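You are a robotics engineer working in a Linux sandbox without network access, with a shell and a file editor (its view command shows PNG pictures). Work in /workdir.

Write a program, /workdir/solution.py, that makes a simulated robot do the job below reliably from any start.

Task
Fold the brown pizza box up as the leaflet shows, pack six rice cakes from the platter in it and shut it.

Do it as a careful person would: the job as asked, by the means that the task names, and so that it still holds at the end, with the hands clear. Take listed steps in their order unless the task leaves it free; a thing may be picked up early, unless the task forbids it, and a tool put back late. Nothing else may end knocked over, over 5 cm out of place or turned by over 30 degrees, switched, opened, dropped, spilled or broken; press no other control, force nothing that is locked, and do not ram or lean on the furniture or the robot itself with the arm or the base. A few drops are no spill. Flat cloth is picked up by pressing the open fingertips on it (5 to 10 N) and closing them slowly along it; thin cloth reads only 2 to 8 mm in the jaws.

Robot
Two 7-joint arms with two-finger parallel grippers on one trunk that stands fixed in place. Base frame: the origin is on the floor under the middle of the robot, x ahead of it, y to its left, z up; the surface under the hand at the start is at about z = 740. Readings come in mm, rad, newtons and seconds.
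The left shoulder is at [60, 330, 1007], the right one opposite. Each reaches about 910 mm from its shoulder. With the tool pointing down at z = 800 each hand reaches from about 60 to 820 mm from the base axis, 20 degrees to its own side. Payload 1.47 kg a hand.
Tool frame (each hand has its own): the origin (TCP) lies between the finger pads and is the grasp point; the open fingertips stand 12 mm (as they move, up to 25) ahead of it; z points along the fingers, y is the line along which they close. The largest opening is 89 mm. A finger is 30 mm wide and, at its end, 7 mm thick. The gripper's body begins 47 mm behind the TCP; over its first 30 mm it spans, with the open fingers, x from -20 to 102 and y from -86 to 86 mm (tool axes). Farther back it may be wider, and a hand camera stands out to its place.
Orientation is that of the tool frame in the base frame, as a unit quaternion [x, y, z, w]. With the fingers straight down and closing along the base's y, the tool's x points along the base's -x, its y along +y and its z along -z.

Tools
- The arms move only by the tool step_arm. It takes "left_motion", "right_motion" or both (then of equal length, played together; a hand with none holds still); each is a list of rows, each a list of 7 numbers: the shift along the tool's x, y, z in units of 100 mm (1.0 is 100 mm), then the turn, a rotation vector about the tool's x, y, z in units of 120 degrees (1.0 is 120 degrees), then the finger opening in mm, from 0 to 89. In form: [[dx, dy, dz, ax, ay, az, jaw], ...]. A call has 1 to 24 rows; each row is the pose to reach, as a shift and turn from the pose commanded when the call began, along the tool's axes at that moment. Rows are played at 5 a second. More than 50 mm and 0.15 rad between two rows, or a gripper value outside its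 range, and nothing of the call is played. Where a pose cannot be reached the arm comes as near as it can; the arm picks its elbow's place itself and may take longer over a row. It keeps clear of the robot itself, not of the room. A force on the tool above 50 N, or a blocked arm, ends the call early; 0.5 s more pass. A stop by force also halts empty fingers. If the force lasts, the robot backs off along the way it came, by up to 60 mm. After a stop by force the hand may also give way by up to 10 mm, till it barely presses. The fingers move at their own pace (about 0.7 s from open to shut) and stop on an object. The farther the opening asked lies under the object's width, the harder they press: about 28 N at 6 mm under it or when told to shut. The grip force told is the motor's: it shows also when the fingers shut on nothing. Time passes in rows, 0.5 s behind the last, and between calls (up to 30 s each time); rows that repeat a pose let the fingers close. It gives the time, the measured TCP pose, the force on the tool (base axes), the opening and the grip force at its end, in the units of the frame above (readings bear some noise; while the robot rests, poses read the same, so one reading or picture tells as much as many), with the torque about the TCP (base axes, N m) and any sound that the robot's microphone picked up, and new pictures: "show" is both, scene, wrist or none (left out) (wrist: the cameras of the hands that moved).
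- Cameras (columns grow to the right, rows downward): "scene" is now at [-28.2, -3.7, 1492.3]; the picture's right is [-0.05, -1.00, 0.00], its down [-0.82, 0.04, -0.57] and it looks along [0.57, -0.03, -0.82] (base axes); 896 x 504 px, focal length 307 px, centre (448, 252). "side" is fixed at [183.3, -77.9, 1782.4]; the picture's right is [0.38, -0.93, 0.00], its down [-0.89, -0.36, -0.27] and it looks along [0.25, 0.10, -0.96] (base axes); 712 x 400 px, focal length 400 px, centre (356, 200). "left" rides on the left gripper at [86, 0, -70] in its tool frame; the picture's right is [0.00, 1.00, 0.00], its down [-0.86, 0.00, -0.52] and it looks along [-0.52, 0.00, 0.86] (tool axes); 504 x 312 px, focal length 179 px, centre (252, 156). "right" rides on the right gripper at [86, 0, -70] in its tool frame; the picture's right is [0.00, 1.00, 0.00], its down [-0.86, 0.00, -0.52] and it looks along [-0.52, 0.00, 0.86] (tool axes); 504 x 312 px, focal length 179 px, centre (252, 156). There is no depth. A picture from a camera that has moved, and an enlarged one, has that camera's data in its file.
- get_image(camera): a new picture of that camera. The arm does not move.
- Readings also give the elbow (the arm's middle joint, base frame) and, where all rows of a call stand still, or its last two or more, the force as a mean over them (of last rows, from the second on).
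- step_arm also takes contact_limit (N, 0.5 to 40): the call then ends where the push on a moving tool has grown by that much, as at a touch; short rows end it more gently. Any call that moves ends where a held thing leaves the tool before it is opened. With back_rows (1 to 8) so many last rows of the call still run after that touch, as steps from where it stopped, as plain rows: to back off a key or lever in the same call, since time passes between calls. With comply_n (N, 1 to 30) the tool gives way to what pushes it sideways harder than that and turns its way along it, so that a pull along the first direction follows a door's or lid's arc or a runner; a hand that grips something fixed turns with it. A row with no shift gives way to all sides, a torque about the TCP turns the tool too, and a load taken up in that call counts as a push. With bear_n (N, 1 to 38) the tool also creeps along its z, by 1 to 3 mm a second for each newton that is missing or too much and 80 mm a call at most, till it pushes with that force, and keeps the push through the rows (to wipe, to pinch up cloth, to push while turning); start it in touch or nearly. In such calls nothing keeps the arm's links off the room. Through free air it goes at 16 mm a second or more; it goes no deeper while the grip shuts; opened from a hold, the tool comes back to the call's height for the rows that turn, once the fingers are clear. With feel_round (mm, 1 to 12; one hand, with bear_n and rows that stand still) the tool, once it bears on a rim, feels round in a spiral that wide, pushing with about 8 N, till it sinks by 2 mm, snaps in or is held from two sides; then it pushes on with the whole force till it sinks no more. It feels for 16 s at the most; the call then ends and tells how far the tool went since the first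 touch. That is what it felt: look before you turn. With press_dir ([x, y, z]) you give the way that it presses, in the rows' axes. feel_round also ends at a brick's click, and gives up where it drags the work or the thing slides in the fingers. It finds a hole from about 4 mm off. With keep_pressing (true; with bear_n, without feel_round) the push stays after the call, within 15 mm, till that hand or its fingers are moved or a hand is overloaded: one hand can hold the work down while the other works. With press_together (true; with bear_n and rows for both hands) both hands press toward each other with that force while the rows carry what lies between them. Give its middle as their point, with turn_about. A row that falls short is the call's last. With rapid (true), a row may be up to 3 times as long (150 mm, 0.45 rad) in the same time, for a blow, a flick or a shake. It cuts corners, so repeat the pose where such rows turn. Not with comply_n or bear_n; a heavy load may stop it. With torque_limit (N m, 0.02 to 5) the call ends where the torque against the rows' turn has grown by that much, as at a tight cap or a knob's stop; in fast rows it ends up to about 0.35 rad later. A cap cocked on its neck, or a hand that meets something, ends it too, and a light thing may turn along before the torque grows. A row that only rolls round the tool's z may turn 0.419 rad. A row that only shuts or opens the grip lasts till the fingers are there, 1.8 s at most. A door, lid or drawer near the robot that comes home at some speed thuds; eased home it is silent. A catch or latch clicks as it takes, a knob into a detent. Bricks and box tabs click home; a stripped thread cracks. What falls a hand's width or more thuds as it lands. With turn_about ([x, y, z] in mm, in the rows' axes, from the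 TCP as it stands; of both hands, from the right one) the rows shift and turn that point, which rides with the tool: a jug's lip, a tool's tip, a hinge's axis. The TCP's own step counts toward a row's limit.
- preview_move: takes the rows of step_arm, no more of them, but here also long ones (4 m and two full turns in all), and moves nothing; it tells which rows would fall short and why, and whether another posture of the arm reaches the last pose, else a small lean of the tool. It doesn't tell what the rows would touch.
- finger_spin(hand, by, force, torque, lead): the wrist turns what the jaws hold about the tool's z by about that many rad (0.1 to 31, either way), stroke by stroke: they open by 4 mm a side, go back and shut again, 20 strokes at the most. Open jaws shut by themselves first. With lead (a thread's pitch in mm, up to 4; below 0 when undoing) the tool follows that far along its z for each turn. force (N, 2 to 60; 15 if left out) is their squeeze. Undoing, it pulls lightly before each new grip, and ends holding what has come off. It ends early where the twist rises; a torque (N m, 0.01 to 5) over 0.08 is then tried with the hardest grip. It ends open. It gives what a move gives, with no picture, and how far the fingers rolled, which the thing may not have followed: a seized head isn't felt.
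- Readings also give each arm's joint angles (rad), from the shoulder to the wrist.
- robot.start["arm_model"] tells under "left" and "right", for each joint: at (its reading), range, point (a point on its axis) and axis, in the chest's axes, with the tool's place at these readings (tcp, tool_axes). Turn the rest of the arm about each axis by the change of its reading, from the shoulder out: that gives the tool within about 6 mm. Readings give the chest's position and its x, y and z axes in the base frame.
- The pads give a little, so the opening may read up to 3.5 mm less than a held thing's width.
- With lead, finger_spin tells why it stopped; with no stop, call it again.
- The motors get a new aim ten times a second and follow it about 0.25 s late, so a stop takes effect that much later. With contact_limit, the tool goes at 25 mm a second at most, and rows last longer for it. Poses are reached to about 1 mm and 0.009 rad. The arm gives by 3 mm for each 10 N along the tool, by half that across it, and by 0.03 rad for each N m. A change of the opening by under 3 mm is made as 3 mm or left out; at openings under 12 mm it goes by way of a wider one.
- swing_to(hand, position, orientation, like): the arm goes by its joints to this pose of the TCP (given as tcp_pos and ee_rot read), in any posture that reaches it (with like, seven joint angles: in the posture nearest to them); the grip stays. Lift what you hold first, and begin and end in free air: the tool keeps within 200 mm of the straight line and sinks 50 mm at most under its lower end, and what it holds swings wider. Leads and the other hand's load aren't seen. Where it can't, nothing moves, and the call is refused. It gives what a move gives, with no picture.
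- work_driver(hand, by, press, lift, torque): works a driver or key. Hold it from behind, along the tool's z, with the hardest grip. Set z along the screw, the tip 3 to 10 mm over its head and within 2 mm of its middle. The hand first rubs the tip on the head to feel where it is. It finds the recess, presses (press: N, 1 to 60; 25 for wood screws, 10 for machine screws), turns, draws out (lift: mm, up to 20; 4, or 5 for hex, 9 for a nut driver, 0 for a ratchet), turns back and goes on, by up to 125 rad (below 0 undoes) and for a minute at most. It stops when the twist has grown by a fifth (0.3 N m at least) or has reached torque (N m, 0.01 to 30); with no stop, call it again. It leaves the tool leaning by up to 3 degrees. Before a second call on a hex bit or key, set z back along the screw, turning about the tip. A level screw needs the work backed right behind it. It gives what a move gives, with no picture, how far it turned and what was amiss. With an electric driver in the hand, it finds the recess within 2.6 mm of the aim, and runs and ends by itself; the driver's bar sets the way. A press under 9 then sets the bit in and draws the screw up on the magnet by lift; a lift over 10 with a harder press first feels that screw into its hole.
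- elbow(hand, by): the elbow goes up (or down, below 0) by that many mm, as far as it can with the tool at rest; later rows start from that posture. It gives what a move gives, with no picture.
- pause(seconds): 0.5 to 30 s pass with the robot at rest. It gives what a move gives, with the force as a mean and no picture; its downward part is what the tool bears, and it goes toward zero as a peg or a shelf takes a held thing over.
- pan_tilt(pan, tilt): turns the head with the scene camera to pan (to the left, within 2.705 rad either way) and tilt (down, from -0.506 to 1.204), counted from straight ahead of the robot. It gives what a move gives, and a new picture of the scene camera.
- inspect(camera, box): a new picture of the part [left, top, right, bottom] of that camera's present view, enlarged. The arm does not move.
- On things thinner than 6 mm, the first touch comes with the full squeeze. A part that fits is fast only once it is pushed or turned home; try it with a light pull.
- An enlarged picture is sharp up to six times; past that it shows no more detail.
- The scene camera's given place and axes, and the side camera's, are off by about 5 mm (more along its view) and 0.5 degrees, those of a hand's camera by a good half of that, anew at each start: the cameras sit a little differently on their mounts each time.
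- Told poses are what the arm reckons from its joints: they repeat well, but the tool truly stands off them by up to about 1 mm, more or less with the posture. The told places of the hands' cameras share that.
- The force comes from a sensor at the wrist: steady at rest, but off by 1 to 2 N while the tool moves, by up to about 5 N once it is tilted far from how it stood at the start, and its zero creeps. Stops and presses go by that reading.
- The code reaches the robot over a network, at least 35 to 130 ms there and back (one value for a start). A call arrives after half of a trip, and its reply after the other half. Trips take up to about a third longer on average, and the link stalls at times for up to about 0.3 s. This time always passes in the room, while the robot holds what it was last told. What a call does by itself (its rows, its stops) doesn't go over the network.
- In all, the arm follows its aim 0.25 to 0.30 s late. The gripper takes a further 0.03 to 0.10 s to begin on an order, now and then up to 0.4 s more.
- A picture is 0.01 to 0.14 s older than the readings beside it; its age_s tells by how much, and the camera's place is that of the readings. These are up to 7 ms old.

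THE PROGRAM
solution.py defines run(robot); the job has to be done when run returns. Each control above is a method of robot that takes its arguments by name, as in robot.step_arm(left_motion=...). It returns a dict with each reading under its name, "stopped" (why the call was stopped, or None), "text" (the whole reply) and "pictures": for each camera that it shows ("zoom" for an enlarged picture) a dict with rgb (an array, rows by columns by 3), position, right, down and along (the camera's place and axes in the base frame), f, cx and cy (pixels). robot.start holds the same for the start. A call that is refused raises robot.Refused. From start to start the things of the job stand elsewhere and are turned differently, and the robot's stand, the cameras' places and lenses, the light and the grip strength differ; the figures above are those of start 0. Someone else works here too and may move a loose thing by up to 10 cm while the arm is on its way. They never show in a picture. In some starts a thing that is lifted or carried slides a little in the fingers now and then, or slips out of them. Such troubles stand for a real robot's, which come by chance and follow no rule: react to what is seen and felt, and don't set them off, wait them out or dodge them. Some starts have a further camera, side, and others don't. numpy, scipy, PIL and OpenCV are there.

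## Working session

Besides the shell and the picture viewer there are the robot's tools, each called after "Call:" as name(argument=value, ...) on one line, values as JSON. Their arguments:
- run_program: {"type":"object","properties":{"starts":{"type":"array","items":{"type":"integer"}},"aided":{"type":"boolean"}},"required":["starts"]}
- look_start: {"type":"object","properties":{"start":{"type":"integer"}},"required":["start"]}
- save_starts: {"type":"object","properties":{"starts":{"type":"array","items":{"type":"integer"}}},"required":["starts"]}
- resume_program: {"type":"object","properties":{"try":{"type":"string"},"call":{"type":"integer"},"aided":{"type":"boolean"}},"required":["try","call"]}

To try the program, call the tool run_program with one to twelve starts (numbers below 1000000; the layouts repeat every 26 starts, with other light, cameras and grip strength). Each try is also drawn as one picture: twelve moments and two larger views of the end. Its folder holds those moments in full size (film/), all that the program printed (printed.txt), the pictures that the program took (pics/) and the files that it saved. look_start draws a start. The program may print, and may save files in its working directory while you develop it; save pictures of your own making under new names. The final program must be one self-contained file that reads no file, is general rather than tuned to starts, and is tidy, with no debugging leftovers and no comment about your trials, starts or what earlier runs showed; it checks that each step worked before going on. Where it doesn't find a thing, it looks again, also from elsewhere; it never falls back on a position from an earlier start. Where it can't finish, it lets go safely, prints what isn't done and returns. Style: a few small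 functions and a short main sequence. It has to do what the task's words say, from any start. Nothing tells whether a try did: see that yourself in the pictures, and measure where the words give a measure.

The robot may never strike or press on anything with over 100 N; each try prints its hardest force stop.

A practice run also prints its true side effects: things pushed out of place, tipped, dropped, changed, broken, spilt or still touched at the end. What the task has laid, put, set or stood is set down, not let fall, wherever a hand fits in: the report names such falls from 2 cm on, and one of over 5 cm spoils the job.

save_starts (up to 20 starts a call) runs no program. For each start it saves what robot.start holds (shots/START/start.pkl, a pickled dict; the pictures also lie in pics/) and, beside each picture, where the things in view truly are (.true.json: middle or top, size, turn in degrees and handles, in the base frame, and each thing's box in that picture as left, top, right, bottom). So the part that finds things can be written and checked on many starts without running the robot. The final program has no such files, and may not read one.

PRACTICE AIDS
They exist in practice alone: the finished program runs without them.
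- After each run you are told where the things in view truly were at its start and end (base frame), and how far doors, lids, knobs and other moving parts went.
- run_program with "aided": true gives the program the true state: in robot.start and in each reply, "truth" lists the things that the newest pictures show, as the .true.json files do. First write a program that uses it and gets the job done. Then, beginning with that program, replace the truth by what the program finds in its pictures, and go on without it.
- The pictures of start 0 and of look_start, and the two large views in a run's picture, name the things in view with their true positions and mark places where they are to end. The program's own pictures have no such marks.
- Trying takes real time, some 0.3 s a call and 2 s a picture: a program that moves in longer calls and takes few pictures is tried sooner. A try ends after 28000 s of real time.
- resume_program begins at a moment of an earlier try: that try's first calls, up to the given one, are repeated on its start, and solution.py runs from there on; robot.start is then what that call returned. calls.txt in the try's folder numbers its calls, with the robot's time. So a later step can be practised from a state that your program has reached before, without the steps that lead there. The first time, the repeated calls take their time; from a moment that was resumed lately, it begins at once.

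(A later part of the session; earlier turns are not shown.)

```bash
cd /workdir; cat dev/a3.py; cat dev/dbg.py dev/main1.py; cat dev/loc.py; cat pr.sh
```

```text
OVERHANG = 48
SIDEWAYS = 0 if globals().get('LOCAL') else 0.13


def unit(v):
    return v / np.linalg.norm(v)


def span(a, b, step=8):
    return np.linspace(a, b, int(np.ceil(abs(b - a) / step)) + 1)


def ramp(x, a, b, fa, fb):
    return np.interp(x, [a, b], [fa, fb])


def drawn_back(pose, by):
    return shifted(pose, -by * pose.R.apply(Z))


def off_table(pose, gap=1.2):
    lowest = min((pose.p + pose.R.apply([x, y, 24.2]))[2] for x in (-15, 15) for y in (-7, 7))
    return shifted(pose, Z * max(0, TABLE + gap - lowest))


def over(rig, hand, pose, height=80):
    """The way up to a clear height, across, and down to a pose."""
    start = rig.aim[hand]
    lift = [shifted(q, Z * max(0, TABLE + height + 25 - q.p[2])) for q in (start, pose)]
    return [lift[0], lift[1], pose]


def bear(rig, hand, point, R, newtons, jaw=0):
    free = rig.force(hand)
    outward = unit((point - SHOULDER[hand]) * [1, 1, 0])
    rig.move(step=7, **{hand: [touch(point, R, -Z, jaw), touch(point - newtons * (0.45 * Z + SIDEWAYS * outward), R, -Z, jaw)]})
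    missing = newtons - (rig.force(hand) - free)[2]
    if missing > 4:
        rig.move(step=6, **{hand: shifted(rig.aim[hand], -Z * min(10, missing / 1.8))})
    print('press', hand, rig.force(hand) - free)


def press(rig, hand, point, R, newtons=22, jaw=0):
    rig.move(**{hand: over(rig, hand, touch(point + 8 * Z, R, -Z, jaw), 65)})
    bear(rig, hand, point, R, newtons, jaw)


def behind(box, name, u, v, R, depth, facing=None, inward=None):
    """The closed fingers at a panel's outer face, reaching `depth` past the spot (u, v) of its edge."""
    normal, along = box.way(0, 0, 1, name), R.apply(Z)
    inward = unit(along - max(0, along @ normal) * normal) if inward is None or along @ normal < 0 else box.way(*inward, on=name)
    return touch(box.at(u, v, -CARD / 2, name) + depth * inward, R, normal if facing is None else unit(normal + facing))


def survey(rig, box):
    for hand, side in (('left', 1), ('right', -1)):
        rig.swing(hand, Pose(vec(min(box['x'], 600), box['y'] + 30 + 150 * side, TABLE + 190), tool(0, 180 - 40 * side, 28), 89))
    rig.home = dict(box)


def pull(rig, box):
    def spot(b, off, z):
        return tip_at(b.at(135.3 + off, 68, z - 1.5), b.tool(1, 180, 30), 89, -15)
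    goal = box.but(x=rig.edge + OVERHANG, yaw=0)
    rig.move(left=[spot(box, 15, 70), spot(box, 15, 25)], right=Pose(goal.at(30, -190, 150), tool(0, -90, 15), 0))
    rig.move(step=13, left=spot(box, 15, -1))
    rig.move(step=20, left=[spot(goal, 0, -1), spot(goal, 8, 0), spot(goal, 8, 40)])
    box.update(goal)
    hover(rig, box, 'left', 110)


def wall_pose(box, s, angle, lean, v):
    name = "nS" if s < 0 else "fS"
    R = box.tool(0, 90 - 90 * s, ramp(angle, 90 - lean, 90, lean, 0))
    return behind(box.but(**{name: angle}), name, 136.5 * s, v, R, ramp(angle, 90, 130, 13, 10))


def start_far_wall(rig, box, tilt=42):
    def lifted(angle):
        R = box.tool(0, 180, 35)
        edge = box.at(86.5, -20) + turn(box.way(0, 1), angle).apply(box.way(-223, 0, -1.5))
        return tip_at(edge + 15 * R.apply(Z), R, 0, 15)
    press(rig, 'left', box.at(116, 20, 1.5), box.tool(0, 90, 15), 20)
    hook = shifted(lifted(0), box.way(-5, 0, 0))
    rig.move(right=over(rig, 'right', drawn_back(hook, 35), 30))
    rig.move(step=25, right=[hook] + [lifted(a) for a in span(0, tilt, 5)])
    angles = span(tilt, 0, 5)
    rig.move(step=25, right=[lifted(a) for a in angles] + [hook],
             left=[touch(box.at(116, 20, 1.5 + np.interp(a, [0, 20, 32], [12, 1, -8])), rig.aim['left'].R, -Z) for a in angles])
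    rig.move(step=10, left=shifted(rig.aim['left'], 20 * Z))
    hover(rig, box, 'left', 110)


def overfold(rig, box, hand, pose, first, top, seconds):
    rig.move(step=20, **{hand: [pose(a) for a in span(first, top, 9)]})
    rig.last = rig.robot.pause(seconds=seconds)
    peek(rig, box, hand, 'held', False); brief(rig, 'max', hand)
    back = [pose(a) for a in span(top, 80, 18)]
    rig.move(**{hand: back + [shifted(back[-1], 30 * Z + (pose(65).p - back[-1].p))]})


def fold_near_wall(rig, box):
    press(rig, 'left', box.at(0, 30, 1.5), box.tool(0, 90, 35), 24)
    peek(rig, box, 'right', 'pressed')
    overfold(rig, box, 'right', lambda a: wall_pose(box, -1, a, 35, -20), 0, 155, 7)
    hover(rig, box, 'right', -110)


def fold_far_wall(rig, box):
    def pose(angle):
        return off_table(wall_pose(box, 1, angle, 12, 25))
    rig.move(left=over(rig, 'left', shifted(pose(17), box.way(15, 0, 60))))
    press(rig, 'right', box.at(0, -35, 1.5), box.tool(0, -90, 38), 24)
    peek(rig, box, 'left', 'pressed')
    start = shifted(pose(17), box.way(15, 0))
    rig.move(step=25, left=[shifted(start, Z * z) for z in (14, 6, 2, 0)])
    overfold(rig, box, 'left', pose, 17, 159, 7)
    hover(rig, box, 'left', 110)


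def fold_ear(rig, box, hand, s, e):
    """s: near or far side, e: front or back."""
    wall = "nS" if s < 0 else "fS"
    name = wall[0] + ("FE" if e < 0 else "BE")

    def pose(angle):
        b = box.but(**{name: angle, wall: 88})
        return touch(b.at(93 * s, (137 - e) * e, -CARD / 2, name), box.tool(0), b.way(0, 0, 1, name))
    rig.move(**{hand: over(rig, hand, shifted(pose(-42), 12 * Z), 65)})
    for a, b in ((-42, 15), (15, 90), (90, 140), (140, EAR)) if SPLIT else ((-42, EAR),):
        rig.move(step=24, **{hand: [pose(a) for a in span(a, b, 15)]}); brief(rig, f'ear {b}', hand)
        if SPLIT: peek(rig, box, hand, 'cake', False)
    rig.move(step=24, **{hand: [pose(EAR)] * 2 + [pose(a) for a in span(EAR, 70, 22)] + [shifted(pose(70), 25 * Z), shifted(pose(70), 75 * Z)]})
    peek(rig, box, hand, 'ear')


EAR = 169
SPLIT = True


def hover(rig, box, hand, v):
    side = 1 if hand == 'left' else -1
    rig.move(**{hand: [shifted(rig.aim[hand], Z * max(0, TABLE + 90 - rig.aim[hand].p[2])), Pose(box.at(30, v, 140), box.tool(0, 90 * side, 8), 0)]})


def back_ears(rig, box):
    for s in (1, -1):
        fold_ear(rig, box, 'left', s, 1)
    hover(rig, box, 'left', 110)


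def shift_tray(rig, box, goal):
    def grip(b, z, jaw):
        return tip_at(b.at(-87, 20, z), b.tool(90), jaw)
    rig.move(left=shifted(rig.aim['left'], 30 * Z))
    rig.move(left=over(rig, 'left', grip(box, 15, 36), 60))
    rig.move(step=15, left=[grip(box, 15, 0)] * 2 + [grip(goal, 15, 0), grip(goal, 15, 26), grip(goal, 15, 26)])
    rig.move(left=grip(goal, 70, 26))
    box.update(goal)


def front_ears(rig, box):
    hover(rig, box, 'right', -130)
    if box['x'] > rig.edge + OVERHANG + 7 or abs(box['yaw']) > 2:
        shift_tray(rig, box, box.but(x=rig.edge + OVERHANG - 2, yaw=0)); peek(rig, box, 'right', 'shifted')
    press(rig, 'left', box.at(0, 45, 1.5), box.tool(0, 90, 38))
    peek(rig, box, 'right', 'held')
    for s in (1, -1):
        fold_ear(rig, box, 'right', s, -1)
    hover(rig, box, 'right', -130)


def raise_front(rig, box):
    def pose(angle):
        return behind(box.but(FW=angle, WT=0, IW=0), "IW", -82, -178, box.tool(0, 180, 35), 17, box.way(0, 0.3))
    hook = shifted(pose(0), box.way(-6, 0, -3))
    rig.move(right=over(rig, 'right', drawn_back(hook, 35), 60))
    rig.move(step=25, right=[hook] + [pose(a) for a in span(0, 92)])
    peek(rig, box, 'right', 'raised', False)
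    rig.move(right=[pose(a) for a in span(92, 36, 14)] + [shifted(pose(36), box.way(-15, -15))])
    box["FW"] = 42
    hover(rig, box, 'right', -190)


def grip_pose(box, name, station, angle, reach, jaw=0, offset=0):
    """Jaws on both faces of a panel that stands at `angle`, the tips `reach` from its crease."""
    b, panel = box.but(**{name: angle}), PANELS[name]
    normal, axis = b.way(0, 0, 1, name), b.way(*panel.axis, on=name)
    radial = np.cross(normal, axis)
    R = Rotation.from_matrix(np.column_stack([np.cross(normal, radial), -normal, -radial]))
    point = b.at(*(panel.pivot + station * np.abs(panel.axis)), on=name) + reach * radial + offset * normal
    return Pose(point + 24.2 * radial, R, jaw)


def crease_front(rig, box):
    def at(top, jaw=7):
        return grip_pose(box.but(FW=box["FW"] - top / 9), "WT", 0, top, min(1.5, top / 20 - 3), jaw)
    rig.move(right=over(rig, 'right', drawn_back(at(0, 30), 70), 110))
    rig.move(step=25, right=at(0, 30))
    rig.move(right=[at(0)] + [at(a) for a in span(0, 100)] + [at(100)] * 3)
    peek(rig, box, 'right', 'max', False); brief(rig, 'max', 'right')
    if np.linalg.norm(rig.force('right')) < 2.5: raise RuntimeError('fork missed')
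    end = at(50, 24)
    rig.move(right=[at(a) for a in span(100, 50)] + [end, drawn_back(end, 70)])


def roll_front(rig, box):
    outer, inner = box.tool(0, -90, 40), box.tool(0, 90, 40)

    def ridge(wall, top):
        b = box.but(FW=wall, WT=top, IW=0)
        return touch(b.at(0, -148.5 - ramp(top, 60, 90, 12, 0), -CARD / 2, "IW"), outer, b.way(0, 0, 1, "IW"))

    def tuck(angle):
        b = box.but(FW=90, WT=90, IW=angle)
        return touch(b.at(0, -148.5 - ramp(angle, 0, 90, 36, 38), -CARD / 2, "IW"), inner, b.way(0, 0, 1, "IW"))
    rig.move(right=over(rig, 'right', ridge(24, 45), 90))
    rig.move(step=14, right=[ridge(a, 45) for a in span(24, 80)] + [ridge(86, 55), ridge(90, 65), ridge(90, 78), ridge(90, 86)]); brief(rig, 'over', 'right')
    peek(rig, box, 'right', 'over', False)
    bear(rig, 'right', box.at(0, -86, 51.5), outer, 20)
    peek(rig, box, 'right', 'ridge', False)
    rig.move(step=25, left=[shifted(rig.aim['left'], 15 * Z), shifted(rig.aim['left'], 90 * Z), shifted(tuck(0), 35 * Z)])
    peek(rig, box, 'left', 'let go')
    for a, b in ((-10, 45), (45, 75), (75, 84), (84, 90)):
        rig.move(step=8, left=[tuck(a) for a in span(a, b)]); brief(rig, f'tuck {b}', 'left', 'right'); peek(rig, box, 'left', 'tuck', False)
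    for k in range(4):
        if rig.clicks: break
        rig.move(step=2, left=shifted(rig.aim['left'], box.way(0, -3))); brief(rig, 'more', 'left', 'right'); peek(rig, box, 'left', 'more', False)
    rig.move(step=30, left=[shifted(tuck(90), box.way(0, 25, 5)), shifted(tuck(90), box.way(0, 70, 80))])
    rig.move(step=15, right=shifted(rig.aim['right'], 25 * Z))
    hover(rig, box, 'left', 130)
    hover(rig, box, 'right', -110)


def place_tray(rig, box):
    if box['IW'] < 80 or box['WT'] < 70: raise RuntimeError('not locked')
    goal = box.but(x=rig.edge + OVERHANG, y=max(20, box['y'] - 100), yaw=0)

    def grip(b, z, jaw):
        return tip_at(b.at(0, -88, z), b.tool(0), jaw)
    rig.move(right=over(rig, 'right', grip(box, 15, 36), 60))
    rig.move(right=[grip(box, 15, 0)] * 2); brief(rig, 'pinch', 'right')
    rig.move(step=20, right=grip(goal, 15, 0))
    rig.move(right=[grip(goal, 15, 26)] * 2 + [grip(goal, 75, 26), Pose(goal.at(30, -80, 140), goal.tool(0, -90, 8), 0)]); brief(rig, 'open', 'right')


def hook(rig, box, pose, also={}):
    below = shifted(pose, box.way(0, 9, -3))
    rig.move(left=over(rig, 'left', drawn_back(below, 40), 70))
    return below


def raise_lid(rig, box):
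    if box['IW'] < 80 or box['WT'] < 70: raise RuntimeError('not locked')
    def pose(angle):
        return behind(box.but(BW=angle, LID=min(angle, 8)), "LID", -108, 295, box.tool(0, 90, 38), 17)
    below = hook(rig, box, pose(0))
    press(rig, 'right', box.at(0, 20, 1.5), box.tool(0, -90, 35))
    rig.move(step=30, left=[below] + [pose(a) for a in span(0, 88, 7)])
    peek(rig, box, 'left', 'raised', False)
    rig.move(left=[pose(a) for a in span(88, 30, 11)] + [shifted(pose(30), box.way(0, 50, -10))])
    box["BW"] = 36


def wing_pose(box, s, angle):
    name = "nW" if s < 0 else "fW"
    return behind(box.but(BW=0, LID=0, **{name: angle}), name, 116 * s, 292, box.tool(0, 90, 40), 16, box.way(-0.3 * s * (angle < 90), 0), (-0.5 * s, -0.8))


def crease(rig, box, pose, first, seconds):
    rig.move(step=20, left=[pose(a) for a in span(first, 183, 12)])
    rig.last = rig.robot.pause(seconds=seconds)
    peek(rig, box, 'left', 'held', False); brief(rig, 'max', 'left')
    back = [pose(a) for a in span(183, 90, 18)]
    rig.move(left=back + [drawn_back(shifted(back[-1], pose(70).p - back[-1].p), 50), Pose(box.at(30, 370, 130), box.tool(0, 90, 30), 0)])


def fold_far_wing(rig, box):
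    def down(angle, above=0):
        return touch(box.but(BW=angle, LID=0).at(0, 247, 1.5, "LID") + above * Z, box.tool(0, -90, 35), -Z)
    rest, wait = box.get("BW", 36), wing_pose(box, 1, 40)
    rig.move(left=[shifted(wait, box.way(-220, 120, 30)), shifted(wait, box.way(0, 120, 30)), shifted(wait, box.way(0, 35))],
             right=[shifted(rig.aim['right'], 110 * Z), shifted(down(rest), box.way(0, -25, 25))])
    rig.move(step=20, right=[down(a) for a in span(rest, 12, 6)])
    rig.move(left=wait)
    rig.move(step=9, right=down(0, -10)); brief(rig, 'down', 'right')
    peek(rig, box, 'left', 'down')
    crease(rig, box, lambda a: wing_pose(box, 1, a), 40, 1)


def fold_near_wing(rig, box):
    rig.move(step=25, left=hook(rig, box, wing_pose(box, -1, 0)))
    crease(rig, box, lambda a: wing_pose(box, -1, a), 0, 1)


def fold_flap(rig, box):
    def pose(angle):
        u = ramp(angle, 45, 85, min(-68, rig.edge - box.at(0, 350)[0] - 20), 0)
        return behind(box.but(BW=0, LID=0, FL=angle), "FL", u, 354, box.tool(0, 90, 35), ramp(angle, 20, 120, 17, 12), None, (0, -1))
    rig.move(step=25, left=hook(rig, box, pose(0)))
    crease(rig, box, pose, 0, 8)


def pack(rig, box):
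    rig.move(step=25, right=[touch(box.but(BW=a, LID=0).at(0, 240, 1.5, 'LID'), rig.aim['right'].R, -Z) for a in span(0, 48, 8)])
    rig.move(right=[Pose(box.at(0, 70, 150), box.tool(0, -90, 15), 0), Pose(vec(rig.edge + 230, box['y'] - 225, TABLE + 150), tool(0), 60)])
    r = rig.robot.get_image(camera='right')
    peek(rig, box, 'right', 'before')
    cakes = sorted((t for t in thing(r, 'rice cake')), key=lambda t: t['centre'][0])
    places = [(u, v) for u in (-49, 0, 49) for v in (38, -32)]
    for k, (cake, (u, v)) in enumerate(zip(cakes, places)):
        jaw = 44 - SQUEEZE[k]
        x, y, _ = cake['centre']
        at = tip_at((x, y, TABLE + 13.5), tool((cake['yaw'] + 135) % 90 - 45), jaw)
        to = tip_at(box.at(u, v, 11.5), box.tool(0), jaw)
        rig.move(right=[shifted(at, 62 * Z, 56), shifted(at, jaw=56)])
        rig.move(right=[at] * 2); brief(rig, f'grip {jaw}', 'right')
        rig.move(step=35, right=[shifted(at, 60 * Z), shifted(to, 60 * Z), shifted(to, 10 * Z), to]); brief(rig, 'set', 'right')
        rig.move(right=[shifted(to, jaw=52), shifted(to, 62 * Z, 52)]); peek(rig, box, 'right', 'cake', False)
    print([(t['centre'], t['yaw']) for t in thing(rig.robot.get_image(camera='right'), 'rice cake')])


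SQUEEZE = [1, 1.5, 2, 2.5, 3, 2]


def put_back(rig, box):
    def hands(b, off, z=20):
        return dict(left=tip_at(b.at(-103.5 - off, 0, z), b.tool(0), 80), right=tip_at(b.at(0, -100.5 - off, z), b.tool(0, -90, 15), 0))
    goal = box.but(x=rig.home['x'], y=rig.home['y'], yaw=0)
    rig.move(**{hand: over(rig, hand, pose, 90) for hand, pose in hands(box, 10).items()})
    rig.move(step=16, **{hand: [hands(box, 0)[hand], pose, hands(goal, 8)[hand]] for hand, pose in hands(goal, 0).items()})
    box.update(goal)
    rig.move(left=[hands(goal, 8, 90)['left'], Pose(box.at(0, 130, 170), tool(0, 140, 20), 0)], right=[hands(goal, 8, 90)['right'], Pose(box.at(0, -130, 170), tool(0, -140, 20), 0)])


def shut(rig, box):
    def pose(angle):
        u = ramp(angle, 8, 35, min(-72, rig.edge - box.at(0, 310)[0] - 20), 0)
        b = box.but(BW=min(90, angle), LID=max(min(angle, 6), angle - 90))
        return behind(b, "LID", u, 314, box.tool(0, 90, ramp(angle, 90, 180, 35, 25)), ramp(angle, 10, 60, 17, 24), None, (0, -1))
    first = max(0, box.get("BW", 0) - 10)
    below = hook(rig, box, pose(first))
    press(rig, 'right', box.at(0, -88, 51.5), box.tool(0, -90, 38), 18)
    rig.move(step=30, left=[below] + [pose(a) for a in span(first, 90, 6)])
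    peek(rig, box, 'left', 'up', False); brief(rig, 'up', 'left')
    for a, b in ((90, 130), (130, 160), (160, 171)):
        rig.move(step=20, left=[pose(a) for a in span(a, b, 6)])
        peek(rig, box, 'right', 'tuck', False); brief(rig, 'tuck', 'left')
    rig.move(right=shifted(rig.aim['right'], box.way(0, -40, 40)))
    rig.move(step=8, left=[pose(180), shifted(pose(180), -4 * Z)]); brief(rig, 'home', 'left')
    peek(rig, box, 'right', 'home', False)
    rig.move(step=10, left=shifted(pose(180), 30 * Z)); brief(rig, 'off', 'left')
    peek(rig, box, 'right', 'off', False)
    rig.move(left=Pose(box.at(30, 60, 150), box.tool(0, 90, 15), 0), right=Pose(box.at(30, -150, 140), box.tool(0, -90, 15), 0))


STEPS = [(survey, 'left'), (pull, 'left'), (start_far_wall, 'left'), (fold_near_wall, 'right'), (fold_far_wall, 'left'), (back_ears, 'left'), (front_ears, 'right'), (raise_front, 'right'), (crease_front, 'right'), (roll_front, 'right'), (place_tray, 'right'),
         (raise_lid, 'left'), (fold_far_wing, 'left'), (fold_near_wing, 'left'), (fold_flap, 'left'), (pack, 'right'), (shut, 'right'), (put_back, 'right')]

import builtins, json
np.set_printoptions(precision=1, suppress=True, linewidth=200)
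_log=open('log.txt','w') if not globals().get('LOCAL') else None
def print(*a,**k): builtins.print(*a,file=_log,flush=True)
SHORT={'left side':'nS','right side':'fS','left front ear':'nFE','right front ear':'fFE','left back ear':'nBE','right back ear':'fBE','front wall':'FW','wall top':'WT','inner wall':'IW','back wall':'BW','lid':'LID','lid flap':'FL','left lid wing':'nW','right lid wing':'fW'}
def extra(r): return [l[:260] for l in r['text'].split('\n') if l and not l.startswith(('time_s','left_','right_','chest','head','left joints','right joints','stopped'))] or ''
def truth(r):
    d={}
    for t in r.get('truth',[]):
        if t['name']=='brown pizza box': d.update(x=t['centre'][0],y=t['centre'][1]-91.5*(1-np.cos(np.radians(t['tilt']))),yaw=t['yaw'],tilt=t['tilt'])
        elif t['name'].startswith('brown') and 'now' in t: d[SHORT[t['name'][16:]]]=t['now']
    return d
def fmt(d): return ' '.join(f'{k}={v:.0f}' if k!='yaw' else f'yaw={v:.1f}' for k,v in d.items() if abs(v)>1.5 or k=='yaw')
def peek(rig,box,cam,tag='',update=True):
    d={}; shots=[]
    for c in ([cam] if globals().get('LOCAL') or tag=='cake' else ['left','right'] if not update else ['scene','left','right']): 
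        r=rig.robot.get_image(camera=c); d.update(truth(r)); shots.append(dict(cam=c,position=[float(x) for x in r['pictures'][c]['position']],truth=r.get('truth')))
    if not globals().get('LOCAL'):
        with open('looks.jsonl','a') as f: f.write(json.dumps(dict(tag=tag,t=rig.last['time_s'],shots=shots,prior=box,seen=d,edge=rig.edge,readings={k:v for k,v in rig.last.items() if k.startswith(('left_','right_'))}),default=float)+'\n')
    print(f"   {tag} t={rig.last['time_s']}:",fmt(d))
    if update:
        box.update(d)
        if globals().get('NOISE'):
            for k,sd in dict(x=1,y=1,yaw=.4,FW=2,BW=2).items(): box[k]+=NOISE*sd*np.clip(RNG.normal(),-1.7,1.7)
    return d
def brief(rig,tag,*hands):
    for h in hands: print(f"{tag} {h[0]} t={rig.last['time_s']} e={rig.pose(h).p-rig.aim[h].p} F={rig.force(h)} w={rig.last[h+'_gripper_width']} g={rig.last[h+'_grip_force']}",extra(rig.last))
def thing(r,name): return [t for t in r['truth'] if t['name']==name]


def run(robot):
    if globals().get('LOCAL'): return run_(robot)
    try: run_(robot)
    except Exception:
        import traceback; print(traceback.format_exc()[-900:])


def run_(robot):
    rig = Rig(robot)
    box = Box(truth(robot.start))
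    rig.edge = globals().get('EDGE') or (thing(robot.start, 'platter') or [dict(centre=[box['x']])])[0]['centre'][0] - 200
    first, last = globals().get('RANGE', (0, 99))
    if first:
        if globals().get('LOCAL'):
            rig.aim = robot.aims
        else:
            for cam in ('scene', 'left', 'right'): peek(rig, box, cam, 'resume')
    for i, (step, cam) in list(enumerate(STEPS))[first:last]:
        step(rig, box); peek(rig, box, cam, f'== {i} {step.__name__}')
        if globals().get('LOCAL'): robot.keep(i + 1, rig.aim)
import sys,time,pickle,os; sys.path.insert(0,'/workdir/dev')
from sim import Robot
def go(files,start=0,first=0,last=99,glob={},tag='',**kw):
    src=''.join(open(f'/workdir/dev/{f}.py').read() for f in files.split()); G=dict(LOCAL=True,RANGE=(first,last),**glob); exec(compile(src,'sol','exec'),G)
    r=Robot(start,**kw); os.makedirs('/tmp/ck',exist_ok=True)
    r.keep=lambda i,aim: pickle.dump((r.save(),{h:tuple(a) for h,a in aim.items()}),open(f'/tmp/ck/{start}_{i}{tag}.pkl','wb'))
    if first:
        S,aim=pickle.load(open(f'/tmp/ck/{start}_{first}{tag}.pkl','rb')); r.load(S); r.aims={h:G['Pose'](*a) for h,a in aim.items()}
    try: G['run'](r)
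    except Exception:
        import traceback; traceback.print_exc()
    print('END',round(r.d.time,1),G['fmt'](G['truth'](r.reply())),'maxF',round(r.maxF,1),'near',round(r.near)); r.G=G; return r
#!/bin/bash
d=${1:--}; if [ "$d" = "-" ]; then d=$(ls -d /workdir/runs/* | tail -1); else d=$(ls -d /workdir/runs/$d*|head -1); fi
grep -v "joints allow" $d/log.txt | cut -c1-${2:-260}
```

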